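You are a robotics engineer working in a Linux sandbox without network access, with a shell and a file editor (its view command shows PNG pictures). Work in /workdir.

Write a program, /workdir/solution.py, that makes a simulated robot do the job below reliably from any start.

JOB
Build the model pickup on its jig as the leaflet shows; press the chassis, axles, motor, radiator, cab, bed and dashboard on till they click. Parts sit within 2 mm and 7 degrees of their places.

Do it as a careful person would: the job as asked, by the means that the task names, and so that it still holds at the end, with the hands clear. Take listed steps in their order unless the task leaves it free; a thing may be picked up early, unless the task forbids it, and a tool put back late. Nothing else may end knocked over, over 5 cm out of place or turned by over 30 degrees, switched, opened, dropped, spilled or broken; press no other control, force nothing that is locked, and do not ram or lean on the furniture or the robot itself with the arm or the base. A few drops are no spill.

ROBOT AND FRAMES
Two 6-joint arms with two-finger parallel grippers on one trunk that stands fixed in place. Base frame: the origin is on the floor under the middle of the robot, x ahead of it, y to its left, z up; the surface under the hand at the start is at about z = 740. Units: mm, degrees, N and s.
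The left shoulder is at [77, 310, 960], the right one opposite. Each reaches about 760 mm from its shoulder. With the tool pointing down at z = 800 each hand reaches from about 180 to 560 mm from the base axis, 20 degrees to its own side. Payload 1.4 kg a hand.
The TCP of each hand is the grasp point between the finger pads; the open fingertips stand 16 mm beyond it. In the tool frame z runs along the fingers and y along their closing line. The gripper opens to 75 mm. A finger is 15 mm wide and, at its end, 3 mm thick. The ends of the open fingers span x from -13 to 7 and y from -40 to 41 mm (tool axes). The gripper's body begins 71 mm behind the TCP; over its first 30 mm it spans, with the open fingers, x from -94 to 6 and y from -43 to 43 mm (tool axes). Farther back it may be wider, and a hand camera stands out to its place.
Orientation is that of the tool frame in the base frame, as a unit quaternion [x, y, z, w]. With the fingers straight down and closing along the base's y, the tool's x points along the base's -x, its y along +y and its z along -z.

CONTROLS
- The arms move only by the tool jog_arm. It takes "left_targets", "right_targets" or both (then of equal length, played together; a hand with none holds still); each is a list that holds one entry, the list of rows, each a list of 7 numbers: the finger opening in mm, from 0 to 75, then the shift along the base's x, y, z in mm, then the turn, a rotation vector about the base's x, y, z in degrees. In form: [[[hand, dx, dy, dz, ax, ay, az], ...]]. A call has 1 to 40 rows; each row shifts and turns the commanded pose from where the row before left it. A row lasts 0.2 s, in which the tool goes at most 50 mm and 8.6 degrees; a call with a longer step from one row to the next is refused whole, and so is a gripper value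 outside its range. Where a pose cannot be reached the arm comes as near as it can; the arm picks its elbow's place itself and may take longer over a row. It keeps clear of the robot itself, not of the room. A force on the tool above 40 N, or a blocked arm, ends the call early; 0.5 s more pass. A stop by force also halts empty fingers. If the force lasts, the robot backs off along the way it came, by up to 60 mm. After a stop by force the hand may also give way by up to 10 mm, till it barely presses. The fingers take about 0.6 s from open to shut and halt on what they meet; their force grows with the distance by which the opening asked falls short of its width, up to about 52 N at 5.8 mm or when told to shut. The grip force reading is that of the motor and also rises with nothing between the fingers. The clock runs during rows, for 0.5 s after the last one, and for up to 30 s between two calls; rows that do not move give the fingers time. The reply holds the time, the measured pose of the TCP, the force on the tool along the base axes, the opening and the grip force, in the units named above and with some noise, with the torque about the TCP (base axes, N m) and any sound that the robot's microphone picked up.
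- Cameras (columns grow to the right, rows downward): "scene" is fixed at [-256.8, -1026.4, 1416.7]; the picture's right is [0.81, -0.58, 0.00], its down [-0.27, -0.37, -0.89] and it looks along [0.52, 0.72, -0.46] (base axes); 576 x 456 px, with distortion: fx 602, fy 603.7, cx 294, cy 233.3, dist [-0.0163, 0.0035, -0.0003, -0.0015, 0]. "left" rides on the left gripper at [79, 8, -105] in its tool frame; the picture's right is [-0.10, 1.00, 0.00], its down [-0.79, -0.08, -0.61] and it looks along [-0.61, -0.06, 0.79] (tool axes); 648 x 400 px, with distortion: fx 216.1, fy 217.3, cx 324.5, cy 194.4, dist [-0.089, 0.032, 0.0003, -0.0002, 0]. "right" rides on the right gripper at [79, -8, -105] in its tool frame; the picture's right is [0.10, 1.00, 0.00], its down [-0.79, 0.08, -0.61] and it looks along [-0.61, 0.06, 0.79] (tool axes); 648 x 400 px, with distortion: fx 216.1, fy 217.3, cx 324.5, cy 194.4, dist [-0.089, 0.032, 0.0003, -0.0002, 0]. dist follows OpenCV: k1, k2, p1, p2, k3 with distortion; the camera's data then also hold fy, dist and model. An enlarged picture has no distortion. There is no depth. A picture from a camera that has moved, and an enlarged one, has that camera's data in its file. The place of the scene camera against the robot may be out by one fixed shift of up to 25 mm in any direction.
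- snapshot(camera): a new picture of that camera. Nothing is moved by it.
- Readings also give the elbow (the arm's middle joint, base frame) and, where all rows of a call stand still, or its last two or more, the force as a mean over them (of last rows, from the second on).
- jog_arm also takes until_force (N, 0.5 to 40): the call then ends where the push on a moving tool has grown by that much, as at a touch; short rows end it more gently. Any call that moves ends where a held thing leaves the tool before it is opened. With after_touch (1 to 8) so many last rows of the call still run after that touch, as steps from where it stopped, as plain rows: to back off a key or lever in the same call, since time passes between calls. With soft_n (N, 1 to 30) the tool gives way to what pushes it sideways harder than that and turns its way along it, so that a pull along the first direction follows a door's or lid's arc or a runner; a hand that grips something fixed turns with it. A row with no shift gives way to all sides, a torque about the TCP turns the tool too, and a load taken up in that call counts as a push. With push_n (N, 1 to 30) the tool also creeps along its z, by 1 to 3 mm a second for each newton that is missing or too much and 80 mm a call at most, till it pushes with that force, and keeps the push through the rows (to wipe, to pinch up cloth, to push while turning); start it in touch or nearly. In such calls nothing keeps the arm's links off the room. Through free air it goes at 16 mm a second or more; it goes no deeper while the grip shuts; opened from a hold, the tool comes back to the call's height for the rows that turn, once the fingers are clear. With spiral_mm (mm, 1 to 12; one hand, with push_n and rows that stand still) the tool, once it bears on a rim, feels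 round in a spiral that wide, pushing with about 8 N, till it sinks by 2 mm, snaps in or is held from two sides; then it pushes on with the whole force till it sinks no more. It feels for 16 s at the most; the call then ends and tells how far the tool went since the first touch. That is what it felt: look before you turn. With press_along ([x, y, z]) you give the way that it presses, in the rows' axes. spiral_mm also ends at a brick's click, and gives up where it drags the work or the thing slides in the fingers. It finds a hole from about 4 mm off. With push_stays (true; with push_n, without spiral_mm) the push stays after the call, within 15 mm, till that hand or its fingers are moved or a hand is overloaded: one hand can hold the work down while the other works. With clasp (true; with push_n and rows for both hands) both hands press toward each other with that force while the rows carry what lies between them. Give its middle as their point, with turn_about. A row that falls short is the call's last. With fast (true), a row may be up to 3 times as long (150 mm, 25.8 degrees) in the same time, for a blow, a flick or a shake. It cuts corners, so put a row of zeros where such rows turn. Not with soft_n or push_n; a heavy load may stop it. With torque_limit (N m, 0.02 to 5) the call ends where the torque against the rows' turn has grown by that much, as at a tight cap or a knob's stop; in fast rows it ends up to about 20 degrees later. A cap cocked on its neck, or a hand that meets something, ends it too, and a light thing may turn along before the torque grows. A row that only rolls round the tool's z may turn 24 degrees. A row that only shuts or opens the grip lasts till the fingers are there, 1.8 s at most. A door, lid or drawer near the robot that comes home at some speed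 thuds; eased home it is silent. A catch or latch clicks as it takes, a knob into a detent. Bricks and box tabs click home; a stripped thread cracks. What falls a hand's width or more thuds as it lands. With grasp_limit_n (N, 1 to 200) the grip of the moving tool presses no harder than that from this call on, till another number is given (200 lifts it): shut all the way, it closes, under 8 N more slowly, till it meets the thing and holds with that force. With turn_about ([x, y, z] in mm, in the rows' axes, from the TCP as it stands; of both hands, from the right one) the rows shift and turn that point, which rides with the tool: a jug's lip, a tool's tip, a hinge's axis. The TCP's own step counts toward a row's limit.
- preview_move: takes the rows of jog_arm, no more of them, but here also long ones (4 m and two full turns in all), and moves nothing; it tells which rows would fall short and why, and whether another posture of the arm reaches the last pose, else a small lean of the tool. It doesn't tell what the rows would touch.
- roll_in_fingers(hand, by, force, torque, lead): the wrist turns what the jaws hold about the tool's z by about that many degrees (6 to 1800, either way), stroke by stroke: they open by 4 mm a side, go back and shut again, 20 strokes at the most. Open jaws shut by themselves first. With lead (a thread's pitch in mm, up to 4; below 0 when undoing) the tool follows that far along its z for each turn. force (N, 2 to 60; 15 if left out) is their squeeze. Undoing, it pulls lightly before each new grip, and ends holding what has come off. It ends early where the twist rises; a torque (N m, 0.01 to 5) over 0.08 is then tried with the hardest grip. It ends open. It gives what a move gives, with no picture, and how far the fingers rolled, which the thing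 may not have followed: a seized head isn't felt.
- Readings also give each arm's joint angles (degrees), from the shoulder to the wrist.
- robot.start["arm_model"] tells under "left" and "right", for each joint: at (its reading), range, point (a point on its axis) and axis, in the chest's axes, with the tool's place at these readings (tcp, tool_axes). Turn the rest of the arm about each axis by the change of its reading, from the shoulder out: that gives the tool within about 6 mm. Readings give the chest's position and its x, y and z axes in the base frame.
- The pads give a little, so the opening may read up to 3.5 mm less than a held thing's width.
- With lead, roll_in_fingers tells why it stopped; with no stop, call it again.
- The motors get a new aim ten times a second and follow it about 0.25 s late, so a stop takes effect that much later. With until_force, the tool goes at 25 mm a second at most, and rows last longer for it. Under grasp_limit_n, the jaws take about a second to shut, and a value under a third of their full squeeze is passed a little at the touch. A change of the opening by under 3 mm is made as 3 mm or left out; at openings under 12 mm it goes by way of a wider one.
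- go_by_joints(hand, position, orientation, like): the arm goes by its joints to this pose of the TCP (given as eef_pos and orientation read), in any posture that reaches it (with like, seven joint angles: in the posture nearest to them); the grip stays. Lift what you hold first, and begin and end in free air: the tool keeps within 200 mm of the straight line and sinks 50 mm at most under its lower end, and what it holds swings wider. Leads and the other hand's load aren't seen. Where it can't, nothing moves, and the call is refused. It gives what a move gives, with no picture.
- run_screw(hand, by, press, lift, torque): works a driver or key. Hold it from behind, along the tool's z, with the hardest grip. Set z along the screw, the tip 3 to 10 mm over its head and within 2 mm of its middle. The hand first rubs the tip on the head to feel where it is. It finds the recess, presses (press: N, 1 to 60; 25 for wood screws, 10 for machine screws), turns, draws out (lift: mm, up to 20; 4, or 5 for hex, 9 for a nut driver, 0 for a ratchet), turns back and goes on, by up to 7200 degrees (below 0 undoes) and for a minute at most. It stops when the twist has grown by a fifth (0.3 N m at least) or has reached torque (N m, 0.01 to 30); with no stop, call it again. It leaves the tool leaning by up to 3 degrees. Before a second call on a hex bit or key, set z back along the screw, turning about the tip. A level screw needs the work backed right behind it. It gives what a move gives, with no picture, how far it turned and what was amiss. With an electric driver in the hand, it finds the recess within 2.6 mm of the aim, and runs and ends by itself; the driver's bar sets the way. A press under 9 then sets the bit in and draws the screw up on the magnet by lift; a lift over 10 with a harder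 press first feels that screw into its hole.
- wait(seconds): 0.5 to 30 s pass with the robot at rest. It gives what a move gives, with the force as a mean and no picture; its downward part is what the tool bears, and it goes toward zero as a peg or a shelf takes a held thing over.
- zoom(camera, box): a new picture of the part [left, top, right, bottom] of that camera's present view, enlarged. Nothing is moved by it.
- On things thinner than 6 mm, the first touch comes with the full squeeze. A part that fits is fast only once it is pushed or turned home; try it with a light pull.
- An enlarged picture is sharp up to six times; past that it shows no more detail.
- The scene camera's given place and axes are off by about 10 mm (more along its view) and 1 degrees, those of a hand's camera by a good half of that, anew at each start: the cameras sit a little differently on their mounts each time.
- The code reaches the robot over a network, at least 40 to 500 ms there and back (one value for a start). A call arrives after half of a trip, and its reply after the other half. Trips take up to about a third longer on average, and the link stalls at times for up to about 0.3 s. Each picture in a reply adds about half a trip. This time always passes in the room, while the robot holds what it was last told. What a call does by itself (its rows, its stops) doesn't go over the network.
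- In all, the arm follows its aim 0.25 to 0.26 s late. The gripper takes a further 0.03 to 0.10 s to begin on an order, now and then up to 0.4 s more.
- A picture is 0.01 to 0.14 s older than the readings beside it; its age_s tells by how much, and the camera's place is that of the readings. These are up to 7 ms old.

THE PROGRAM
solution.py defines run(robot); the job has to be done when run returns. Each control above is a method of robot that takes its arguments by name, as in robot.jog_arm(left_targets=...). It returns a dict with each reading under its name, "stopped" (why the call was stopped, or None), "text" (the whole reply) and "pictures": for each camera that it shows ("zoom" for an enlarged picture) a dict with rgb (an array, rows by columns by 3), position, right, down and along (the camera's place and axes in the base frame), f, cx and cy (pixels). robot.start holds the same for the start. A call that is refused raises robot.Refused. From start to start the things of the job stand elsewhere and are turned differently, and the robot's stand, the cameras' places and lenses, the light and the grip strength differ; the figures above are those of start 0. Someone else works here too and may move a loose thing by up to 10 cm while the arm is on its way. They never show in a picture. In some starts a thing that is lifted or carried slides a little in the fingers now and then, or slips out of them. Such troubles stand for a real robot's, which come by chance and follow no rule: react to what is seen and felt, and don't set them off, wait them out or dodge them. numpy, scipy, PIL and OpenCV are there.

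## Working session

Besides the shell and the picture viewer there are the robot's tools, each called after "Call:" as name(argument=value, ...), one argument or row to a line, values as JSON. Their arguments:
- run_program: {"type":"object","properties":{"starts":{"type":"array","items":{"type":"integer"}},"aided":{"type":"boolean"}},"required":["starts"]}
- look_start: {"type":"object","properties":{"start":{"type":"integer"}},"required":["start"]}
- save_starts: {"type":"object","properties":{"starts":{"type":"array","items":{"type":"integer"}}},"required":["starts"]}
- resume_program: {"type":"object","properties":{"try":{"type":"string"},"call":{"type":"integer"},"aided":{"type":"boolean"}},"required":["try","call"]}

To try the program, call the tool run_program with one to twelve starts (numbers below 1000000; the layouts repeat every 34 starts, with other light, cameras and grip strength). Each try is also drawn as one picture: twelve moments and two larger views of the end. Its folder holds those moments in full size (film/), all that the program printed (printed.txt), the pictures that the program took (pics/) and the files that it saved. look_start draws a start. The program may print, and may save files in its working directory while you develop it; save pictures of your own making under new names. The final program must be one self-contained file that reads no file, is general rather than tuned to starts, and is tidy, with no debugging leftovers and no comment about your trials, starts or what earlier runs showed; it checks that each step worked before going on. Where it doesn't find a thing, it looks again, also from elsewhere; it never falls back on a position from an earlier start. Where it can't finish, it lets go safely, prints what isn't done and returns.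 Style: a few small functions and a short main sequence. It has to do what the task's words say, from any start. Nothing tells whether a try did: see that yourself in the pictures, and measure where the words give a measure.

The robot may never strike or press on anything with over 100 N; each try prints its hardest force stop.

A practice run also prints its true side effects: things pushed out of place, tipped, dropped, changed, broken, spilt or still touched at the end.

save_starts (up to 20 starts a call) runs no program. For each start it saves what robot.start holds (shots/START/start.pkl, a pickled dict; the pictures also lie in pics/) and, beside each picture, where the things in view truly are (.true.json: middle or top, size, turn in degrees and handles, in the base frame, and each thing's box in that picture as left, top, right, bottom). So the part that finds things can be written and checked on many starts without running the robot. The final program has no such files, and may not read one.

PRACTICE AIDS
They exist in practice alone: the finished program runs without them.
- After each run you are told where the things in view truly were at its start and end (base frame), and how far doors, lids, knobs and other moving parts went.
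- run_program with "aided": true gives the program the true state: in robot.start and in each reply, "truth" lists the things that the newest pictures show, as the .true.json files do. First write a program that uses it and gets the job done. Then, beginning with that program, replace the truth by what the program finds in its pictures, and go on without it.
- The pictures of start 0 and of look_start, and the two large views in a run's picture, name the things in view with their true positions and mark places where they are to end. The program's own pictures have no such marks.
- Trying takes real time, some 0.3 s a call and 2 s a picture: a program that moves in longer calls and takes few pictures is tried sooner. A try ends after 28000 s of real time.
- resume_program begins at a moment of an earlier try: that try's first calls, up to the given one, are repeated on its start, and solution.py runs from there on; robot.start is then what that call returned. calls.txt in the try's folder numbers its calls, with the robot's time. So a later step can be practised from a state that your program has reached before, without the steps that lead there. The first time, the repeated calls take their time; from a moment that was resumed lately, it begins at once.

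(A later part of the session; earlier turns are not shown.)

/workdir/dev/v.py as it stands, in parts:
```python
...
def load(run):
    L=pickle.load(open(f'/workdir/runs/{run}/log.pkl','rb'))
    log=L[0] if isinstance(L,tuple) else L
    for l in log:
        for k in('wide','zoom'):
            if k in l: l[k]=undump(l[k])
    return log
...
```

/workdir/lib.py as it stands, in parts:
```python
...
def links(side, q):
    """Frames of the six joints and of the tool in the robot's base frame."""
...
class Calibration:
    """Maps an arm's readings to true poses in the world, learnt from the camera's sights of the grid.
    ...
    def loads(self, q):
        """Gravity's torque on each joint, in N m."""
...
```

```bash
cd /workdir && cat src/04_parts.py src/05_arm.py src/06_fitting.py
```

```text
# ---------------------------------------------------------------- the kit (x ahead, y left, z up from the foot)

def jig_shape():
    return Shape(box((-99.6, 99.6), (-34.8, 34.8), (0, 10), BLUE), box((33.5, 56.9), (-19.8, 19.8), (10, 32.1), BLUE),
                 box((-56.9, -33.2), (-19.8, 19.8), (10, 32.1), BLUE), pegs(32.1, GREY, (45.2, 0, 2.8), (-44.8, 0, 2.1)),
                 prism([(74, 13), (74, -13), (94.2, 0)], 2, (10, 10 + 0.15), WHITE))


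def chassis_shape():
    bars = [(-93.8, -81), (-63.2, -28.4), (2, 13.7), (29.4, 65), (74.4, 103.8)]
    studs = [(x, side * y, 2.4) for x, y in ((117, 12), (-117, 12), (98.1, 16), (-88, 16)) for side in (1, -1)]
    keys = [(81.1, 10, 2.9), (81.1, -10, 2), (59, 0, 2.9), (35, 0, 2), (7.9, 0, 2.9), (-34.1, 0, 2), (-56.5, 0, 2.9), (-102, 0, 2)]
    return Shape(prism(rounded((-123, -97.8), (-21.8, 21.8), (3, 0)), 2, (0, 10), BLACK),
                 prism(rounded((110.3, 123), (-21.8, 21.8), (0, 3)), 2, (0, 10), BLACK),
                 *(box((-97.8, 110.3), ys, (0, 10), BLACK) for ys in ((-21.8, -14.2), (14.2, 21.8))),
                 *(box(xs, (-14.2, 14.2), (0, 10), BLACK) for xs in bars), pegs(10, BLACK, *studs, *keys),
                 prism([(88, 8), (88, -8), (103.7, 0)], 2, (10, 10.15), WHITE))


def axle_shape():
    return Shape(box((-5.9, 5.9), (-33.7, 33.7), (0, 9.8), GREY),
                 *(lathe((0, 0, 5.2), way, [(33.7, 3), (48.1, 3), (50.1, 1.7)], CHROME) for way in (Y, -Y)))


def wheel_shape():
    tyre = [(-8, 19.5), (-6.6, 22), (-4.1, 23), (4.1, 23), (6.6, 22), (8, 19.5)]
    return Shape(lathe((0, 0, 0), Y, tyre, BLACK, 32), lathe((0, 0, 0), Y, [(-8 - 0.1, 18.5), (8 + 0.1, 18.5)], WHITE, 32),
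                 lathe((0, 0, 0), Y, [(-8 - 0.2, 14.1), (8 + 0.2, 14.1)], CHROME, 32))


def motor_shape():
    block = [(side * y, z) for y, z in ((11.8, 8.9), (17.1, 15), (17.1, 24.1), (5.9, 27.2)) for side in (1, -1)]
    covers = [cushion((-18.9, 18.9), (-4.2, 4.2), (0, 3.7), 1.2, spin(0, -side * 26, (0, side * 12.5, 25.5)), CHROME) for side in (1, -1)]
    pipes = [tube([(x, side * 16, 20.5), (x - 0.3, side * 18.5, 18.9), (x - 0.6, side * 19.8, 16.5), (x - 3.2, side * 20.1, 8.2)], 1.8, CHROME)
             for x in np.arange(-1.5, 2) * 9 + 1.7 for side in (1, -1)]
    return Shape(box((-21.8, 21.8), (-11.6, 11.6), (0, 8.9), YELLOW), prism(block, 0, (-20.8, 20.8), YELLOW), *covers, *pipes,
                 lathe((0, 0, 0), Z, [(32.3, 10), (36.4, 10), (38, 1)], CHROME, 24))


def radiator_shape():
    outline = [(side * y, z) for y, z in ((17.8, 8.2), (17.8, 30.9), (16.1, 35.3), (10.1, 38.5), (4, 40.3), (0, 40.8)) for side in (1, -1)]
    lamps = [lathe((0, side * 22.5, 27), X, [(-2.9, 2), (2, 4.5), (6.9, 5)], CHROME, 16) for side in (1, -1)]
    return Shape(box((-6.7, 6.7), (-17.7, 17.7), (0, 8.2), CHROME), prism(outline, 0, (-4.5, 4.6), CHROME), *lamps)


def cab_shape():
    return Shape(prism(rounded((14.8, 32.9), (-30, 30), (0, 4)), 2, (0, 28), RED),
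                 prism(rounded((-32.9, -30.2), (-30, 30), (2.9, 0)), 2, (0, 28), RED),
                 *(box((-30.2, 14.8), ys, (0, 28), RED) for ys in ((-30, -26.9), (26.9, 30))),
                 box((-30.2, 14.8), (-26.9, 26.9), (0, 9.2), BLACK), pegs(28, RED, (24, 18, 2.8), (24, -18, 2)),
                 pegs(9.2, RED, *((x, y, r) for x, r in ((-9.6, 2.2), (-20.6, 1.7)) for y in (13.5, -13.5))))


def seat_shape():
    return Shape(cushion((-11.9, 11.9), (-10.8, 10.8), (0, 12.5), 1.5, pose(), TAN),
                 cushion((-3.4, 3.4), (-11.1, 11.1), (0, 24.1), 2.2, spin(1, -5.5, (-8.3, 0, 11)), TAN))


def dashboard_shape():
    rim = [(0, 7 * np.cos(a), 7 * np.sin(a)) for a in np.radians(np.arange(0, 361, 22.5))]
    return Shape(prism(rounded((-8.8, 8.8), (-28.6, 28.6), 2.2), 2, (0, 10), RED), pegs(10, RED, (0.2, 18, 1.9), (0.2, -18, 2)),
                 tube(apply(spin(1, 14.8, (-15.5, 13, 9)), rim), 1.1, BLACK), tube([(-8.8, 13, 5), (-15.5, 13, 9)], 1.2, BLACK))


def windshield_shape():
    return Shape(box((-5.8, 5.8), (-26.6, 26.6), (0, 7.6), CHROME), tube(arch(24.8, 7.6, 29.6, 3.8), 1.5, CHROME),
                 box((-0.5, 0.5), (-23.5, 23.5), (7.6, 27.5), GLASS))


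def bed_shape():
    return Shape(prism(rounded((27, 29.9), (-28, 28), (0, 2)), 2, (0, 26), RED),
                 prism(rounded((-29.9, -27), (-28, 28), (2, 0)), 2, (0, 26), RED),
                 *(box((-27, 27), ys, (11, 26), RED) for ys in ((-28, -25), (25, 28))),
                 box((-27, -16), (-28, 28), (0, 11), RED), box((-2, 27), (-28, 28), (0, 11), RED),
                 box((-27, 27), (-25, 25), (11, 16.2), WOOD),
                 pegs(16.2, RED, *((x, side * y, 2.4) for x, y in ((18, 15), (-11, 10)) for side in (1, -1))))


def tank_shape():
    return Shape(box((-8.5, 8.5), (-15.9, 15.9), (0, 7.5), BLACK),
                 lathe((0, 0, 17.5), Y, [(-19, 7), (-16.6, 10.3), (16.6, 10.3), (19, 7)], WHITE, 24),
                 *(lathe((0, y, 17.5), Y, [(-1.2, 10.3 + 0.3), (1.2, 10.3 + 0.3)], BLACK, 24) for y in (-10, 10)),
                 lathe((0, 0, 0), Z, [(27, 2.4), (30.1, 2.4)], CHROME))


def roll_bar_shape():
    return Shape(box((-6.5, 6.5), (-22.6, 22.6), (0, 8), CHROME), tube(arch(20, 8, 43.2, 8.8), 2.7, CHROME),
                 *(lathe((0, y, 0), Z, [(8, 2.8), (12, 2.8)], CHROME) for y in (-20, 20)))


def bumper_shape():
    return Shape(prism(rounded((-5.8, 5.8), (-33, 33), 5), 2, (0, 11.4), CHROME),
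                 *(lathe((6.5, y, 0), Z, [(1.4, 1), (2, 2.4), (15.2, 2.4), (16.4, 1)], CHROME) for y in (-20, 20)))


def rack_shape():
    return Shape(box((-87.1, 87.1), (-23.8, 23.8), (0, 12.2), WOOD))


# ---------------------------------------------------------------- the arms

CAMERA_MOUNT = {1: pose((79.1, -7.9, -104.6), turn((-30.57, -27.72, 81.05))),
                -1: pose((79.1, 7.9, -104.6), turn((-28.45, -31.36, 91.71)))}
OPEN = 75


class Calibration:
    """Maps an arm's readings to true poses in the world, learnt from the camera's sights of the grid.

    Its values: the shoulder's pose (6), the joints' zeros (6), their give under gravity (6), their
    backlash (6) and the camera's seat on its mount (6).
    """
    USUAL = np.r_[np.zeros(12), 0, 0.05, 0, 0.45, 0.4, 0, -0.13, 0, 0, 0, -0.04, 0, np.zeros(6)]
    DOUBT = np.r_[200, 200, 6, 1, 1, 1, 1, 1, 1, 2, 2, 2, 1e-3, 0.06, 0.06, 0.2, 0.5, 1e-3,
                  0.03, 0.01, 0.01, 0.01, 0.02, 0.02, 5, 5, 5, 0.6, 0.6, 0.6]
    SCATTER = np.diag([0.4, 0.4, 0.25, 0.06, 0.06, 0.07]) ** 2

    def __init__(self, side):
        self.side, self.values, self.sights = side, self.USUAL.copy(), []
        self.spread = np.diag(self.DOUBT ** 2)
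        self.update_frames()

    def update_frames(self):
        self.base = moved(pose(shoulder(self.side) - (260, 0, MAT_HEIGHT)), self.values[:6]) @ pose(-shoulder(self.side))
        self.mount = moved(CAMERA_MOUNT[self.side], self.values[24:])

    def axes(self, frames):
        return np.stack([frame[..., :3, k] * (self.side if k != 1 else 1)
                         for frame, k in zip(frames, (2, 1, 1, 1, 0, 2))], -2)

    def loads(self, q):
        """Gravity's torque on each joint, in N m."""
        frames = links(self.side, q)
        torque = np.zeros(np.shape(q))
        for link, middle, weight in ((1, (0, 0, 132), 12), (2, (-50, 0, 130), 10), (3, (0, 0, 50), 4), (5, (0, 0, 70), 10)):
            lever = (frames[link] @ (*middle, 1))[..., None, :3] - np.stack([f[..., :3, 3] for f in frames[:6]], -2)
            torque += (np.cross(lever, -Z * weight / 1000) * self.axes(frames)).sum(-1) * (np.arange(6) <= link)
        return torque

    def joint_errors(self, loads, slack):
        return self.values[6:12] + self.values[12:18] * loads + self.values[18:24] * slack

    def tool(self, q, slack):
        return self.base @ links(self.side, q + self.joint_errors(self.loads(q), slack))[-1]

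    def linear(self, q, loads, slack):
        """Camera poses for the readings, and how they change with the values."""
        frames = [self.base @ frame for frame in links(self.side, q + self.joint_errors(loads, slack))]
        camera, axes = frames[-1] @ self.mount, self.axes(frames)

        def turning(about, through):
            lever = camera[:, None, :3, 3] - through
            return np.swapaxes(np.concatenate([np.radians(np.cross(about, lever)), about + 0 * lever], -1), 1, 2)

        joint = turning(axes, np.stack([frame[:, :3, 3] for frame in frames[:6]], 1))
        base = np.tile(np.eye(6), (len(q), 1, 1))
        base[:, :, 3:] = turning(np.eye(3), np.tile(apply(self.base, shoulder(self.side)), (3, 1)))
        seat = np.zeros((len(q), 6, 6))
        seat[:, :3, :3] = seat[:, 3:, 3:] = frames[-1][:, :3, :3]
        return camera, np.concatenate([base, joint, joint * loads[:, None], joint * slack[:, None], seat], 2)

    def doubt(self, q, slack):
        """Covariance of the camera's pose as told by a reading."""
        jacobian = self.linear(q[None], self.loads(q)[None], slack[None])[1][0]
        return jacobian @ self.spread @ jacobian.T + self.SCATTER

    def learn(self, q, slack, camera, spread):
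        self.sights.append((q, self.loads(q), slack, camera, np.linalg.inv(spread + self.SCATTER)))
        q, loads, slack, seen, weight = map(np.array, zip(*self.sights))
        for _ in range(3 if len(q) < 20 else 1):
            told, jacobian = self.linear(q, loads, slack)
            error = step_to(told, seen)[..., None]
            surprise = (np.swapaxes(error, 1, 2) @ weight @ error) if len(q) > 8 else 0
            weighted = np.swapaxes(jacobian, 1, 2) @ (weight / np.sqrt(1 + surprise / 20))
            self.spread = np.linalg.inv((weighted @ jacobian).sum(0) + np.diag(self.DOUBT ** -2))
            self.values += self.spread @ ((weighted @ error).sum(0)[:, 0] - (self.values - self.USUAL) / self.DOUBT ** 2)
            self.update_frames()


class Arm:
    """One arm, moved to poses of the world."""

    def __init__(self, robot, name):
        self.robot, self.name, self.side = robot, name, 1 if name == "right" else -1
        self.calibration = Calibration(self.side)
        self.q, self.slack, self.sounds = None, np.zeros(6), []
        self.last_sight = np.zeros(6), np.zeros(6)
        self.note(robot.start)
        self.aim, self.opening = self.reading, OPEN

    def note(self, reply):
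        self.reading = pose(reply[self.name + "_eef_pos"], Rotation.from_quat(reply[self.name + "_orientation"]).as_matrix())
        q = joints_for(self.side, self.reading)
        if self.q is not None:
            self.slack = np.clip(self.slack + (q - self.q) / 0.14, -1, 1)
        self.q, self.gap, self.reply = q, reply[self.name + "_finger_gap"], reply
        self.force = np.array(reply.get(self.name + "_mean force", reply[self.name + "_ft_force"]))
        self.sounds += [line for line in reply["text"].splitlines() if "click" in line or "thud" in line]

    def remainder(self, q):
        """What the calibration left unexplained in the last sight; it holds only near that posture."""
        seen_at, step = self.last_sight
        return step * np.exp(-norm(q - seen_at) ** 2 / 25 ** 2)

    @property
    def tool(self):
        return moved(self.calibration.tool(self.q, self.slack), self.remainder(self.q))

    def joints(self, tools):
        """The joint readings at which the tool has these poses, backlash left aside."""
        q = joints_for(self.side, inv(self.calibration.base) @ tools)
        return q - self.calibration.joint_errors(self.calibration.loads(q), 0)

    def exact_joints(self, tool):
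        q = self.joints(moved(tool, -self.remainder(self.joints(tool))))
        backlash = self.calibration.values[18:24]
        way = q - (self.q + backlash * self.slack)
        return q - backlash * np.where(abs(way) > 0.03, np.sign(way), self.slack)

    def play(self, aims, **options):
        """Runs through commanded poses of the base frame; tells whether the arm kept up with them."""
        for first in range(0, len(aims), 40):
            path = np.array([self.aim, *aims[first:first + 40]])
            rows = np.c_[np.full(len(path) - 1, self.opening), step_to(path[:-1], path[1:])]
            reply = self.robot.jog_arm(**{self.name + "_targets": [rows.round(4).tolist()]}, **options)
            self.note(reply)
            self.aim = path[-1]
            if reply["stopped"] or "short" in reply["text"]:
                self.aim = self.reading
                return False
        return True

    def through(self, postures, rest=1, stride=40, **options):
        """Moves by the joints through the postures, in rows of at most the stride."""
        aims, start = [], joints_for(self.side, self.aim)
        for goal in postures:
            count = 1
            while True:
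                path = links(self.side, np.linspace(start, goal, count + 1))[-1]
                steps = step_to(path[:-1], path[1:])
                need = max(norm(steps[:, :3], axis=1).max() / stride, norm(steps[:, 3:], axis=1).max() / 8.3)
                if need <= 1:
                    break
                count = max(count + 1, int(count * need))
            aims, start = aims + list(path[1:]), goal
        return self.play(aims + aims[-1:] * rest, **options)

    def straight(self, goal, stride=15, **options):
        """Moves in a straight line to a pose."""
        start = self.tool
        step = step_to(start, goal)
        count = int(norm(step[:3]) / 30) + 1
        between = [self.joints(moved(start, step * k / count)) for k in range(1, count)]
        return self.through(between + [self.exact_joints(goal)], stride=stride, **options)

    def nudge(self, goal, **options):
        """Moves the aim by what the tool lacks to a pose nearby, which makes up for the joints' friction."""
        return self.through([joints_for(self.side, self.aim) + self.exact_joints(goal) - self.q], stride=10, **options)

    def grip(self, opening, rows=4):
        self.opening = opening
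        return self.play([self.aim] * rows)

    def look(self):
        """A wide picture. The grid in it corrects the camera's pose and teaches the calibration."""
        view = View(self.robot.snapshot(camera=self.name)["pictures"][self.name], self.tool @ self.calibration.mount)
        doubt = np.sqrt(np.diag(self.calibration.doubt(self.q, self.slack)))
        fit = camera_from_grid(view, (2 * doubt[2], 2 * doubt[3:].max()))
        view.sure = False
        if fit is None:
            return view
        told, view.camera = view.camera, fit[0]
        if doubt[:2].max() > 3.5:
            shift = cells_off(view)
            if shift is None:
                view.camera = told
                return view
            view.camera[:2, 3] -= shift
        elif (abs(step_to(told, view.camera)) > 6 * np.hypot(doubt, np.sqrt(np.diag(fit[1])))).any():
            view.camera = told
            return view
        self.calibration.learn(self.q, self.slack, view.camera, fit[1])
        tool = self.calibration.tool(self.q, self.slack)
        told, scatter = tool @ self.calibration.mount, 4 * Calibration.SCATTER
        view.camera = moved(told, scatter @ np.linalg.solve(scatter + fit[1], step_to(told, view.camera)))
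        self.last_sight = self.q, step_to(tool, view.camera @ inv(self.calibration.mount))
        view.sure = True
        return view

    def enlarge(self, view, points):
        """An enlarged picture of world points, from where the wide view was just taken."""
        pixels = np.clip(view.pixels(points), 0, view.size)
        low, high = pixels.min(0), pixels.max(0)
        half = view.size / 2 * np.clip(((high - low) / view.size).max(), 1 / 6, 1)
        middle = np.clip((low + high) / 2, half, view.size - half)
        box = np.r_[middle - half, middle + half].round().astype(int).tolist()
        return View(self.robot.zoom(camera=self.name, box=box)["pictures"]["zoom"], view.camera)


# ---------------------------------------------------------------- fitting shapes to pictures

def tones(view):
    """The picture on a scale on which an edge is about as strong in a shadow as in the light."""
    if not hasattr(view, "tones"):
        view.tones = np.log(cv2.GaussianBlur(view.rgb.astype(np.float32), (0, 0), 0.8) + 25)
    return view.tones


def in_sight(view, points, around):
    """Which world points lie in the picture and are not hidden by the (shape, pose) pairs around."""
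    eye, seen = view.camera[:3, 3], view.inside(view.pixels(points), 3)
    for shape, frame in [*around, *getattr(view, "hand", ())]:
        back, tried = inv(frame), np.flatnonzero(seen)
        seen[tried] = ~shape.hides(apply(back, points[tried]), apply(back, eye))
    return seen


def edge_profiles(shape, frame, view, around, reach, step, most):
    """For the shape's edge points in a view: their weights, how a step of its pose moves them across their
    edges, and how clear an edge the picture has at each offset across them (offsets in mm at the shape)."""
    edges = shape.seen_edges(apply(inv(frame), view.camera[:3, 3]))
    edges = edges[::len(edges) // most + 1]
    points = apply(frame, edges[:, :3])
    seen = in_sight(view, points, around)
    edges, points = edges[seen], points[seen]
    if len(points) < 3:
        return np.zeros(0), np.zeros((0, 6)), np.zeros((0, 2 * round(reach / step) + 1), np.float32)
    along, ways = edges[:, 4:7] @ frame[:3, :3].T, unit(points - view.camera[:3, 3])
    across = unit(np.cross(along, ways))
    pixels = view.pixels(points)
    per_across, per_along = view.pixels(points + across) - pixels, view.pixels(points + np.cross(ways, across)) - pixels
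    scale = np.median(norm(per_across, axis=1))
    offsets = np.arange(-round(reach / step) - 1, round(reach / step) + 2) * step
    image = tones(view) if step * scale < 1.5 else cv2.GaussianBlur(tones(view), (0, 0), 0.5 * step * scale)
    line = pixels[:, None] + per_across[:, None] * offsets[:, None]
    lanes = [sample(image, line + per_along[:, None] * k * max(0.5, 1.5 / scale)) for k in (-1, 0, 1)]
    slope = norm(sum(lane[:, 2:] - lane[:, :-2] for lane in lanes), axis=2) / 6 * max(1, 1 / (step * scale))
    wobble = norm((lanes[0] - lanes[2])[:, 1:-1], axis=2) / 3
    floor = cv2.blur(slope, (2 * round(max(0.8, 5 / scale) / step) + 1, 1))
    clear = np.maximum(slope - 0.8 * floor - 0.5 * wobble, 0) * view.inside(line[:, 1:-1])
    weight = np.minimum(edges[:, 3], 1.5) * norm(np.cross(along, ways), axis=1)
    lever = points - apply(frame, shape.middle)
    return weight, np.c_[across, np.radians(np.cross(lever, across))], clear / (clear + 0.04)


def gather_profiles(shape, frame, views, around, reach, step, most):
    return map(np.concatenate, zip(*(edge_profiles(shape, frame, view, around, reach, step, most) for view in views)))


def stepped(shape, frame, step):
    """The pose after a step about the shape's middle."""
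    return moved(frame @ pose(shape.middle), step) @ pose(-shape.middle)


def search_edges(shape, frame, views, spread, around):
    """The pose within the spread (a covariance) at which the shape's edges best meet those of the pictures."""
    sigma = np.sqrt(np.diag(spread))
    reach = min(2.5 * np.hypot(sigma[:3].max(), np.radians(sigma[3:].max()) * shape.radius), 12) + 0.5
    step = max(reach / 30, 0.15)
    weight, jacobian, clear = gather_profiles(shape, frame, views, around, reach, step, 500 // len(views) + 60)
    if len(weight) < 10:
        return frame
    rng, root = np.random.default_rng(0), np.linalg.cholesky(spread)
    start = np.arange(len(weight)) * (clear.shape[1] + 2)
    best = np.zeros((1, 6))
    for width, count in ((1, 1500), (0.35, 700), (0.15, 500), (0.06, 400)):
        blurred = cv2.GaussianBlur(cv2.dilate(clear, np.ones((1, 2 * round(width * reach / step / 14) + 1))), (0, 0),
                                   0.5 + width * reach / step / 20, sigmaY=1e-3)
        table = np.pad(blurred - blurred.mean(1, keepdims=True), ((0, 0), (1, 1))).ravel()
        tries = np.r_[best, best[rng.integers(len(best), size=count)] + width * rng.normal(size=(count, 6))]
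        offsets = np.rint((tries @ (jacobian @ root / step).T).clip(-clear.shape[1] // 2, clear.shape[1] // 2 + 1)).astype(int)
        score = table[offsets + start + clear.shape[1] // 2 + 1] @ weight / weight.sum() - 0.002 * (tries ** 2).sum(1)
        best = tries[np.argsort(-score)[:12]]
    return stepped(shape, frame, root @ best[0])


def settle_edges(shape, frame, views, guess, spread, around):
    """Least squares on the nearest edges. Gives the pose, its covariance and the share of edges that were found."""
    scale = max(view.focal[0] / norm(view.camera[:3, 3] - frame[:3, 3]) for view in views)
    step, prior = max(0.1, 0.5 / scale), np.linalg.inv(spread)
    weight, jacobian, clear = gather_profiles(shape, frame, views, around, 14 * step, step, 500)
    if len(weight) < 10:
        return frame, spread, 0.0
    offsets, change = np.arange(-14, 15) * step, np.zeros(6)
    off_guess = step_to(guess @ pose(shape.middle), frame @ pose(shape.middle))
    for width in np.array([5, 5, 4, 4, 3, 3, 2.5, 2.5, 2.5, 2.5]) * step:
        near = clear ** 2 * np.exp(-0.5 * ((offsets - (jacobian @ change)[:, None]) / width) ** 2)
        found, trust = near @ offsets / (near.sum(1) + 1e-9), weight * near.max(1) / (4 * step) ** 2
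        information = jacobian.T @ (jacobian * trust[:, None]) + prior
        change = np.linalg.solve(information, jacobian.T @ (trust * found) - prior @ off_guess)
    return stepped(shape, frame, change), np.linalg.inv(information), weight @ np.sqrt(near.max(1)) / weight.sum()


def fit(shape, guess, views, spread, around=()):
    frame = search_edges(shape, guess, views, spread, around)
    frame = settle_edges(shape, frame, views, guess, spread, around)[0]
    return settle_edges(shape, frame, views, guess, spread, around)


def doubt(*sigmas):
    return np.diag(np.square(sigmas, dtype=float))
```

```bash
cd /workdir && cat dev/common.py dev/v.py dev/x3.py dev/sets.py build.py mont.py
```

```text
import pickle,time
np.set_printoptions(precision=2,suppress=True,linewidth=200)
SURVEY=[(310,200,970,0,-5,0),(330,330,940,50,-5,0),(300,120,930,-50,-5,15),(380,220,920,0,15,-20),(350,80,900,100,0,0),(330,60,900,-60,20,0),(330,200,880,90,20,15),(360,150,900,0,-15,20)]
def park(a): a.through([joints_for(a.side,tool_down((250,-430*a.side,1000),0,0))])
def up(a,h=170):
    T=a.tool
    if T[2,3]<h-5: a.through([a.joints(moved(T,(0,0,h-T[2,3])))],rest=0)
def calibrate(a,truths=None):
    s=a.side;V=[]
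    for (x,y,z,yaw,lean,sw) in SURVEY:
        a.through([joints_for(s,tool_down((x,-y*s,z),yaw*s,lean,sw*s))]);V.append(a.look())
    return V
def vantage(a,p,az,lean,dist=170,upangle=20,sw=0):
    T=tool_down((0,0,0),az,lean,sw);C=T@a.calibration.mount
    ray=C[:3,:3]@np.array([0,-np.sin(np.radians(upangle)),np.cos(np.radians(upangle))])
    T[:3,3]=np.asarray(p,float)-ray*dist-C[:3,3]
    return T
HANDPTS=np.array([(x,y,z) for x,z in ((7,16),(-13,16),(-94,-71),(6,-71),(-94,-101),(-44,-166),(-100,-200),(-10,-200),(90,-105)) for y in ((-40,40) if z>0 else (-70,70) if z>-102 else (-35,35))])
def safe(a,T,low=48):
    P=apply(T,HANDPTS);B=apply(inv(a.calibration.base),P)
    q=a.joints(T)
    return P[:,2].min()>low and not ((P[:,0]>320+0.3*P[:,2])&(abs(P[:,1])<240)).any() and not ((B[:,0]<175)&(B[:,2]<900)).any() and joint_margin(q)>4 and not ((P[:,1]<-340)&(P[:,0]>300)&(P[:,2]<110)).any()
class Spy:
    """keeps the truth lists of the replies"""
    def __init__(s,robot): s.r=robot;s.start=robot.start;s.truth=list(robot.start.get('truth',[]));s.Refused=robot.Refused
    def __getattr__(s,k):
        f=getattr(s.r,k)
        def g(*a,**kw):
            r=f(*a,**kw)
            if k in('snapshot','zoom'):
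                for t in r.get('truth',[]):
                    s.truth=[u for u in s.truth if not(u['name']==t['name'] and norm(np.subtract(u['centre'],t['centre']))<12)]+[t]
            return r
        return g
def dump(v): return dict(v.__dict__)
def world_offset(R,L):
    o=np.mean([apply(a.calibration.base,shoulder(a.side))-shoulder(a.side) for a in(R,L)],0)
    return np.array([np.round((o[0]+237)/50)*50-237,np.round((o[1]-90)/50)*50+90,-746])
import sys,pickle; sys.path.insert(0,'/workdir')
from lib import *
from mont import mont
np.set_printoptions(precision=2,suppress=True,linewidth=200)
def undump(d):
    v=View.__new__(View);v.__dict__.update(d);return v
def load(run):
    L=pickle.load(open(f'/workdir/runs/{run}/log.pkl','rb'))
    log=L[0] if isinstance(L,tuple) else L
    for l in log:
        for k in('wide','zoom'):
            if k in l: l[k]=undump(l[k])
    return log
def bgr(v,flip=True):
    im=(v.rgb if hasattr(v,'rgb') else v)[...,::-1]
    return np.ascontiguousarray(im[::-1,::-1] if flip else im)
def blueprint(views,frame,axis,value,ur,vr,res=8,mode='median',gamma=0.7,grid=5):
    """plane of the part's frame; u to the right, v up. axis 2: u=x,v=y; axis 0: u=y,v=z; axis 1: u=x,v=z"""
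    U,V=np.meshgrid(np.arange(ur[0],ur[1],1/res),np.arange(vr[1],vr[0],-1/res))
    P=np.stack({2:[U,V,0*U+value],0:[0*U+value,U,V],1:[U,0*U+value,V]}[axis],-1)
    W=P@frame[:3,:3].T+frame[:3,3];ims=[]
    for v in views:
        px=v.pixels(W);im=cv2.remap(v.rgb,px.astype(np.float32),None,cv2.INTER_CUBIC).astype(np.float32);im[~v.inside(px)]=np.nan;ims.append(im)
    import warnings;warnings.simplefilter('ignore')
    im=np.nan_to_num((np.nanmedian if mode=='median' else np.nanmean)(ims,0))
    im=(255*(im/255)**gamma).astype(np.uint8)[...,::-1].copy()
    for u in range(int(np.ceil(ur[0]/grid))*grid,int(ur[1])+1,grid):
        x=int(round((u-ur[0])*res))
        for v in range(int(np.ceil(vr[0]/grid))*grid,int(vr[1])+1,grid):
            y=int(round((vr[1]-v)*res));cv2.drawMarker(im,(x,y),(0,255,0),cv2.MARKER_CROSS,5 if u%10==0 and v%10==0 else 2)
        if u%10==0: cv2.putText(im,str(u),(x-8,im.shape[0]-3),0,.4,(0,255,255))
    for v in range(int(np.ceil(vr[0]/10))*10,int(vr[1])+1,10): cv2.putText(im,str(v),(1,int((vr[1]-v)*res)+4),0,.4,(0,255,255))
    return im
def zooms(L,*tags): return [l['zoom'] for l in L if l['tag'] in tags]
def steep(views,p,axis,lim):
    return [v for v in views if unit(v.camera[:3,3]-p)@axis>lim]
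def overlay(view,things,flip=True,gamma=0.8,col=(0,255,0),crop=None):
    im=(255*(view.rgb[...,::-1]/255)**gamma).astype(np.uint8).copy()
    for k,(shape,frame) in enumerate(things):
        e=shape.seen_edges(apply(inv(frame),view.camera[:3,3]));P=apply(frame,e[:,:3])
        ok=in_sight(view,P,[t for j,t in enumerate(things) if j!=k]);T=e[:,4:7]@frame[:3,:3].T*e[:,3:4]*0.22
        for a,b in zip(view.pixels(P-T)[ok],view.pixels(P+T)[ok]):
            cv2.line(im,tuple((a*16).round().astype(int).tolist()),tuple((b*16).round().astype(int).tolist()),col,1,cv2.LINE_AA,4)
    if crop:
        c=view.pixels(apply(things[0][1],things[0][0].middle));h=np.array(crop)//2
        c=np.clip(c,h,view.size-h).astype(int);im=im[c[1]-h[1]:c[1]+h[1],c[0]-h[0]:c[0]+h[0]]
    return np.ascontiguousarray(im[::-1,::-1]) if flip else im
def close0(tag):
    C=pickle.load(open('/workdir/close0.pkl','rb'))
    return [View(l['zooms'][0],l['W']) for l in C if l['tag']==tag and l['good']]
def run(robot):
    R=Arm(robot,'right');L=Arm(robot,'left');log=[]
    park(R);park(L);calibrate(R);a=R
    def rec(tag,look=False):
        v=a.look() if look else None
        log.append(dict(tag=tag,cmd=joints_for(1,a.aim),q=a.q,F=np.array(a.reply['right_ft_force']),Fm=a.force,M=np.array(a.reply['right_wrist_torque']),t=a.reply['clock'],tool=a.tool,stop=a.reply['stopped'],slack=a.slack))
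    G=tool_down((150,-130,70),30,0)
    a.through([a.joints(moved(G,(0,0,40))),a.joints(G)],rest=2);rec('start',True)
    print({k:v for k,v in a.reply.items() if k.startswith('right')})
    q0=joints_for(1,a.aim)
    for j in range(6):
        u=0.15 if j<3 else 0.3
        for d in [1,2,3,4,6,8,7,6,5,4,3,2,1,0,-2,-4,-3,-2,-1,0,1,2,0]:
            q=q0.copy();q[j]+=d*u;a.play([links(1,q)[-1]]);rec('j%d'%j)
    for k in range(4): a.note(robot.wait(seconds=2));rec('wait')
    for n,(x,y,yaw) in enumerate([(150,-130,30),(260,-130,90)]):
        G=tool_down((x,y,40),yaw,0);a.grip(0);a.through([a.joints(moved(G,(0,0,40))),a.joints(G)],rest=2);rec('p%d'%n,True)
        for z in list(range(30,-45,-5))+list(range(-30,41,10)):
            a.through([a.joints(moved(G,(0,0,z-40)))],rest=2);rec('p%d'%n,z%20==0)
            if a.reply['stopped']: print(a.reply['text'][-300:]);break
        up(a,100)
    pickle.dump(log,open('log.pkl','wb'))
from v import *
A=load('009_start11');B=load('009_start16')
def near(L,tag,p): return [l['zoom'] for l in L if l['tag']==tag and norm(l['p'][:2]-p)<15]
def T(x,y,yaw,z=0): return spin(2,yaw,(x,y,z))
SETS=dict(
 jig=(zooms(A,'jigF','jigR')+zooms(B,'jigF','jigR'),T(215.5,0,90)),
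 chassis=(zooms(A,'chassis-1','chassis0','chassis1'),T(85.4,0.2,90)),
 axle=(near(A,'axle',(135,-38)),T(135,-38,4)),
 wheel=(zooms(B,'wheel'),T(147,301,90,27)),
 motor=(zooms(A,'motor'),T(146,195,-90)),
 radiator=(zooms(B,'shell'),T(299.5,48,-171,7)@spin(1,90)),
 cab2=(zooms(B,'cab'),T(112,-243,90)),cab=(zooms(A,'cab'),T(250,-160,135)),
 seat=(near(B,'seat',(230,-203)),T(230,-203,95)),
 dashboard=(zooms(A,'dash'),T(58,-205,160)),
 windshield=(zooms(A,'windshield'),T(161,-234,-111)),
 bed=(close0('bed'),T(268,-335,8)),
 tank=(close0('tank')[:-2],T(103,-378,118)@spin(1,-20)),
 roll_bar=(zooms(B,'bar'),T(166,-345,-107)),
 bumper=(near(A,'bumper',(65,167)),T(65,167,74)),
 rack=(zooms(B,'wheel'),T(216,301,0)))
import glob,sys
src=''.join(open(f).read() for f in sorted(glob.glob('/workdir/src/*.py')))
extra=''.join('\n\n'+open(f).read() for f in sys.argv[1:])
open('/workdir/solution.py','w').write(src+extra)
open('/workdir/lib.py','w').write(src)
import sys, cv2, numpy as np
def mont(files, cols, out, scale=1.0, label=True):
    ims=[cv2.imread(f) if isinstance(f,str) else f for f in files]
    if scale!=1: ims=[cv2.resize(i,None,fx=scale,fy=scale,interpolation=cv2.INTER_AREA if scale<1 else cv2.INTER_CUBIC) for i in ims]
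    h=max(i.shape[0] for i in ims); w=max(i.shape[1] for i in ims)
    rows=(len(ims)+cols-1)//cols
    o=np.zeros((rows*h,cols*w,3),np.uint8)
    for k,i in enumerate(ims):
        i=i.copy()
        if label and isinstance(files[k],str):
            t=files[k].split('/')[-1][:-4]
            cv2.putText(i,t,(3,12),0,0.45,(0,0,0),3); cv2.putText(i,t,(3,12),0,0.45,(0,255,255),1)
        o[k//cols*h:k//cols*h+i.shape[0],k%cols*w:k%cols*w+i.shape[1]]=i
    cv2.imwrite(out,o)
if __name__=='__main__':
    mont(sys.argv[4:],int(sys.argv[2]),sys.argv[1],float(sys.argv[3]))
```

View /workdir/start0/pics/000_scene.png

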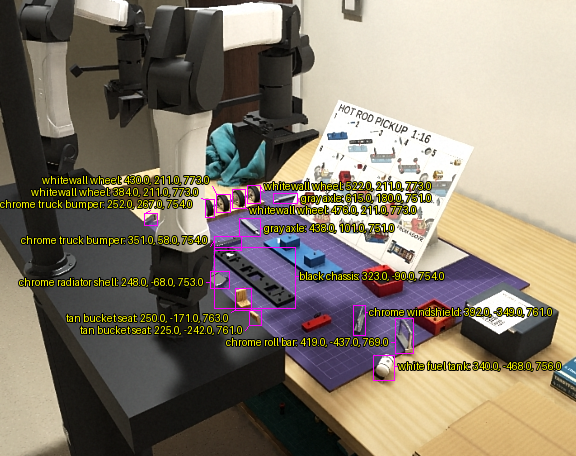

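```bash
cd /workdir/dev && export OMP_NUM_THREADS=1 OPENBLAS_NUM_THREADS=1 && cat > an1.py <<'E'
from v import *
L=pickle.load(open('/workdir/runs/010_start0/log.pkl','rb'))
q0=L[0]['cmd'];print(q0, L[0]['q']-q0, Calibration(1).loads(q0))
for j in range(6):
    R=[l for l in L if l['tag']=='j%d'%j]
    print(j,'cmd',np.array([l['cmd'][j]-q0[j] for l in R]))
    print(j,'q  ',np.array([l['q'][j]-q0[j] for l in R]))
    print('   others',np.ptp([l['q'] for l in R],axis=0))
for l in L:
    if l['tag']=='wait': print(l['q']-l['cmd'],l['Fm'])
for n in range(2):
    print()
    for l in L:
        if l['tag']=='p%d'%n:
            print(links(1,l['cmd'])[-1][:3,3]-links(1,l['q'])[-1][:3,3],l['tool'][:3,3],l['cmd']-l['q'],l['Fm'],l['M'])
E
python an1.py
```

```text
[ 15.72  32.75 100.86  46.84  90.19 -13.81] [-0.32 -0.5   0.07 -0.01 -0.19  0.39] [ 0.    8.62  4.34 -0.01 -0.    0.  ]
0 cmd [ 0.15  0.3   0.45  0.6   0.9   1.2   1.05  0.9   0.75  0.6   0.45  0.3   0.15  0.   -0.3  -0.6  -0.45 -0.3  -0.15  0.    0.15  0.3   0.  ]
0 q   [-0.14 -0.07  0.09  0.28  0.67  1.01  0.94  0.87  0.72  0.67  0.55  0.52  0.3  -0.08 -0.17 -0.55 -0.55 -0.58 -0.42 -0.31 -0.16  0.07 -0.14]
   others [1.59 0.14 0.23 0.36 0.23 0.32]
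1 cmd [ 0.15  0.3   0.45  0.6   0.9   1.2   1.05  0.9   0.75  0.6   0.45  0.3   0.15  0.   -0.3  -0.6  -0.45 -0.3  -0.15  0.    0.15  0.3   0.  ]
1 q   [-0.26  0.22  0.14  0.2   0.59  0.63  0.66  0.69  0.61  0.61  0.6   0.56  0.32  0.37  0.14 -0.05  0.   -0.08 -0.08 -0.07 -0.01 -0.1  -0.12]
   others [0.33 0.96 0.54 0.65 0.34 0.2 ]
2 cmd [ 0.15  0.3   0.45  0.6   0.9   1.2   1.05  0.9   0.75  0.6   0.45  0.3   0.15  0.   -0.3  -0.6  -0.45 -0.3  -0.15  0.    0.15  0.3   0.  ]
2 q   [ 0.55  0.61  0.65  0.93  1.15  1.72  1.38  1.12  0.8   0.6   0.61  0.38  0.26  0.12  0.13 -0.2  -0.2   0.09  0.11  0.32  0.44  0.83  0.  ]
   others [0.36 0.23 1.92 0.61 0.35 0.21]
3 cmd [ 0.3  0.6  0.9  1.2  1.8  2.4  2.1  1.8  1.5  1.2  0.9  0.6  0.3 -0.  -0.6 -1.2 -0.9 -0.6 -0.3 -0.   0.3  0.6 -0. ]
3 q   [-0.08  0.4   0.35  1.03  1.89  2.19  2.3   1.47  1.51  0.9   1.07  0.59  0.15  0.05 -0.33 -1.03 -1.14 -1.13 -0.45 -0.48 -0.34  0.42 -0.18]
   others [0.36 0.24 0.53 3.44 0.25 0.26]
4 cmd [ 0.3  0.6  0.9  1.2  1.8  2.4  2.1  1.8  1.5  1.2  0.9  0.6  0.3  0.  -0.6 -1.2 -0.9 -0.6 -0.3  0.   0.3  0.6  0. ]
4 q   [-0.08  0.15  0.72  0.84  1.41  2.1   1.98  1.98  1.41  1.41  0.83  0.83  0.38  0.38 -0.43 -1.23 -1.11 -0.77 -0.77 -0.31 -0.2   0.26  0.03]
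   others [0.34 0.19 0.47 0.67 3.32 0.21]
5 cmd [ 0.3  0.6  0.9  1.2  1.8  2.4  2.1  1.8  1.5  1.2  0.9  0.6  0.3  0.  -0.6 -1.2 -0.9 -0.6 -0.3  0.   0.3  0.6  0. ]
5 q   [-0.02  0.12  0.64  0.6   1.27  2.09  2.03  1.68  1.44  1.43  1.19  0.79  0.62  0.02 -0.45 -1.2  -1.06 -1.07 -0.76 -0.45 -0.28 -0.01 -0.1 ]
   others [0.26 0.21 0.4  0.29 0.24 3.28]
[-0.09 -0.13  0.3  -0.15 -0.08 -0.1 ] [-0.08 -0.07  0.07]
[-0.09 -0.13  0.3  -0.15 -0.08 -0.1 ] [ 0.01 -0.05  0.01]
[-0.09 -0.13  0.3  -0.15 -0.08 -0.1 ] [-0.09 -0.05  0.14]
[-0.1  -0.13  0.29 -0.14 -0.08 -0.  ] [-0.03  0.21  0.03]

[-0.47  0.55 -1.72] [ 150.02 -130.5    41.62] [ 0.14  0.51 -0.33  0.24  0.06  0.04] [2.38 0.87 0.83] [ 0.02  0.02 -0.02]
[-0.45  0.41 -2.37] [ 150.19 -130.5    32.35] [ 0.12  0.56 -0.25  0.07  0.06  0.01] [0.15 0.01 1.52] [0.   0.03 0.02]
[-0.07  0.25 -2.48] [ 149.86 -130.56   27.46] [ 0.08  0.64 -0.36  0.1   0.06 -0.03] [-0.71 -0.18  1.24] [-0.04  0.04  0.05]
[-0.09  0.29 -1.9 ] [ 150.07 -130.52   21.89] [ 0.08  0.56 -0.39  0.21  0.06 -0.02] [-1.64 -0.35  1.47] [ 0.    0.02 -0.01]
[-0.32  0.5  -2.15] [ 150.24 -130.58   17.2 ] [ 0.12  0.55 -0.3   0.1   0.06  0.02] [-1.49 -0.41  1.51] [-0.05  0.02  0.02]
[-0.93  0.45 -4.47] [ 150.83 -130.46   14.51] [ 0.14  0.87 -0.19 -0.22  0.06  0.03] [-0.71 -0.39  3.51] [-0.02 -0.04 -0.03]
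[-1.05  0.59 -9.28] [ 150.91 -130.47   14.31] [ 0.16  1.54 -0.02 -1.06  0.06  0.06] [-1.72  0.28  6.02] [ 0.02  0.   -0.02]
[ -1.07   0.43 -13.99] [ 150.7  -130.33   14.67] [ 0.14  2.22  0.11 -1.87  0.06  0.04] [-2.49 -0.12  8.76] [ 0.   -0.02 -0.02]
[ -0.88   0.34 -19.02] [ 150.61 -130.32   14.57] [ 0.12  2.99  0.16 -2.69  0.05  0.02] [-3.68 -0.78 11.1 ] [ 0.05 -0.02 -0.01]
[ -0.8    0.18 -23.84] [ 150.6  -130.27   14.38] [ 0.09  3.63  0.37 -3.65  0.05 -0.01] [-4.94 -1.15 14.45] [ 0.01 -0.03 -0.03]
[ -0.91   0.12 -28.57] [ 150.77 -130.2    14.09] [ 0.09  4.24  0.61 -4.62  0.05 -0.01] [-5.43 -1.18 17.39] [0.   0.   0.02]
[ -1.03   0.36 -33.29] [ 150.73 -130.26   14.49] [ 0.13  4.97  0.65 -5.39  0.05  0.03] [-5.54 -1.38 19.5 ] [ 0.05 -0.02  0.03]
[ -1.07   0.38 -38.18] [ 150.88 -130.37   14.16] [ 0.08  5.46  1.1  -6.66 -0.06 -0.02] [-5.63 -1.14 22.34] [ 0.13 -0.1   0.04]
[ -1.19   0.42 -43.01] [ 151.01 -130.34   13.94] [ 0.1   5.94  1.56 -7.95 -0.06 -0.  ] [-5.71 -0.98 25.54] [ 0.16 -0.22  0.02]
[ -1.52   0.66 -47.74] [ 151.29 -130.33   13.62] [ 0.15  6.39  2.04 -9.22 -0.05  0.04] [-4.59 -0.24 27.63] [ 0.14 -0.21 -0.03]
[ -1.54   0.6  -52.47] [ 150.93 -130.12   14.3 ] [ 0.14  7.25  1.85 -9.78 -0.06  0.04] [-5.19 -0.81 30.22] [ 0.22 -0.29  0.02]
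[ -1.42   0.47 -43.2 ] [ 150.93 -130.12   14.89] [ 0.11  5.76  1.9  -8.33 -0.06  0.01] [-0.94  0.37 24.31] [ 0.15 -0.17  0.02]
[ -1.37   0.49 -33.62] [ 150.89 -130.1    14.16] [ 0.11  4.34  1.75 -6.64 -0.06  0.01] [ 2.11  1.19 18.5 ] [ 0.08 -0.03 -0.01]
[ -1.27   0.54 -24.14] [ 150.84 -130.17   14.67] [ 0.11  3.08  1.33 -4.73 -0.07  0.02] [ 2.16  1.21 12.97] [ 0.06 -0.07 -0.02]
[ -0.93   0.05 -14.55] [ 150.86 -130.12   14.17] [ 0.02  1.68  1.1  -3.1  -0.07 -0.07] [3.01 0.94 7.09] [ 0.02  0.03 -0.01]
[-1.    0.15 -4.92] [ 150.91 -130.17   14.67] [ 0.04  0.36  0.72 -1.3  -0.08 -0.05] [4.08 1.66 2.05] [ 0.01  0.03 -0.03]
[0.43 0.36 1.58] [ 149.62 -130.58   17.63] [-0.   -0.21 -0.1   0.22 -0.08  0.02] [ 3.27  1.09 -1.8 ] [-0.03  0.06  0.  ]
[2.23 1.28 2.73] [ 147.75 -131.17   26.57] [ 0.06 -0.21 -0.49  0.37 -0.08  0.09] [ 0.02  0.01 -2.01] [ 0.01 -0.05  0.01]
[2.65 1.89 2.81] [ 147.65 -131.22   36.06] [ 0.13 -0.09 -0.7   0.46 -0.08  0.16] [-0.01  0.22 -2.54] [-0.02 -0.06  0.03]

[-0.77  1.55 -3.88] [ 260.49 -132.44   43.46] [ 0.24  0.78 -0.46  0.21  0.05  0.07] [ 0.21 -0.13  1.66] [ 0.02  0.04 -0.05]
[-0.99  1.43 -3.59] [ 260.83 -132.33   33.47] [ 0.26  0.51 -0.03 -0.18  0.12  0.08] [-1.44 -0.51  1.73] [-0.02  0.04  0.02]
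[-0.28  1.88 -3.51] [ 260.07 -132.63   28.39] [ 0.29  0.68 -0.38 -0.    0.12  0.11] [-2.21 -0.71  1.15] [-0.02  0.03 -0.02]
[-0.58  1.52 -3.34] [ 260.51 -132.36   23.37] [ 0.25  0.59 -0.25 -0.04  0.12  0.08] [-0.25 -0.58  1.27] [-0.02  0.01  0.  ]
[-1.07  1.36 -3.16] [ 261.01 -132.2    18.19] [ 0.25  0.46 -0.05 -0.11  0.13  0.08] [1.82 0.55 0.96] [ 0.01  0.05 -0.03]
[-1.17  1.5  -4.48] [ 261.09 -132.24   14.5 ] [ 0.27  0.61  0.01 -0.32  0.13  0.1 ] [ 0.1  -0.78  2.17] [ 0.03 -0.03 -0.01]
[-1.17  1.54 -9.21] [ 261.08 -132.32   14.19] [ 0.27  1.28 -0.09 -0.74  0.09  0.01] [-1.49 -0.12  3.53] [ 0.06  0.02 -0.06]
[ -1.17   1.69 -13.94] [ 261.   -132.18   14.26] [ 0.28  1.84  0.03 -1.41  0.09  0.03] [-2.99 -0.53  5.7 ] [0.04 0.02 0.  ]
[ -1.2    1.83 -18.84] [ 261.01 -132.29   14.05] [ 0.24  2.4   0.17 -2.15 -0.07  0.07] [-0.99  0.37  7.85] [0.03 0.04 0.03]
[ -1.41   2.08 -23.17] [ 261.19 -132.3    13.36] [ 0.28  2.89  0.31 -2.79 -0.07  0.03] [-4.71 -1.23  9.38] [ 0.06 -0.03  0.02]
[ -1.41   2.22 -27.99] [ 261.17 -132.33   13.16] [ 0.3   3.5   0.36 -3.45 -0.07  0.05] [-2.48 -0.11 11.77] [0.07 0.01 0.01]
[ -1.42   2.46 -32.72] [ 261.01 -132.16   14.13] [ 0.27  4.07  0.45 -4.14 -0.23  0.02] [-4.79 -0.26 13.1 ] [ 0.12  0.03 -0.02]
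[ -1.28   2.32 -37.77] [ 260.83 -132.05   14.01] [ 0.09  4.71  0.4  -4.75 -0.65 -0.07] [-6.58 -1.27 14.94] [0.17 0.02 0.05]
[ -1.39   2.56 -42.49] [ 260.96 -132.26   13.71] [-0.02  5.23  0.51 -5.41 -1.06 -0.35] [-8.47 -1.26 17.12] [ 0.2  -0.03  0.06]
[ -1.4    2.5  -47.32] [ 261.01 -132.16   13.5 ] [-0.07  5.68  0.84 -6.39 -1.17 -0.4 ] [-6.77 -0.18 18.7 ] [0.21 0.03 0.02]
[ -1.51   2.54 -52.04] [ 261.08 -131.9    14.19] [-0.1   6.11  1.16 -7.36 -1.28 -0.43] [-8.57 -0.9  21.2 ] [ 0.27 -0.03  0.11]
[ -1.68   2.46 -42.82] [ 261.17 -131.88   14.87] [-0.1   4.84  1.29 -6.17 -1.29 -0.44] [-0.66  1.81 16.2 ] [0.18 0.13 0.01]
[ -1.65   2.47 -33.27] [ 261.1  -131.93   14.18] [-0.1   3.59  1.27 -4.91 -1.29 -0.43] [ 0.88  2.14 12.53] [0.1  0.1  0.02]
[ -1.88   2.28 -23.92] [ 261.31 -131.85   14.77] [-0.12  2.38  1.23 -3.63 -1.3  -0.45] [2.76 2.51 7.98] [ 0.    0.08 -0.03]
[ -1.96   2.29 -14.37] [ 261.13 -132.04   14.08] [-0.07  1.29  0.94 -2.2  -1.15 -0.23] [4.67 2.58 4.29] [-0.04  0.1  -0.01]
[-1.39  2.51 -4.89] [ 260.39 -131.85   14.64] [ 0.01  0.76 -0.38  0.09 -0.94  0.02] [4.93 2.03 0.26] [-0.08  0.04 -0.02]
[3.12 3.42 3.76] [ 256.57 -133.08   15.19] [ 0.15 -0.25 -0.6   0.12 -0.43  0.31] [-1.4  -0.21 -1.32] [-0.06 -0.03  0.  ]
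[2.16 3.06 4.24] [ 257.6  -132.69   24.78] [ 0.15 -0.27 -0.66  0.45 -0.41  0.23] [-0.13  0.46 -1.97] [-0.03 -0.05  0.  ]
[1.76 3.37 4.19] [ 257.89 -132.95   35.09] [ 0.22 -0.2  -0.75  0.58 -0.35  0.3 ] [ 2.36  0.88 -2.74] [-0.04 -0.05 -0.01]
```

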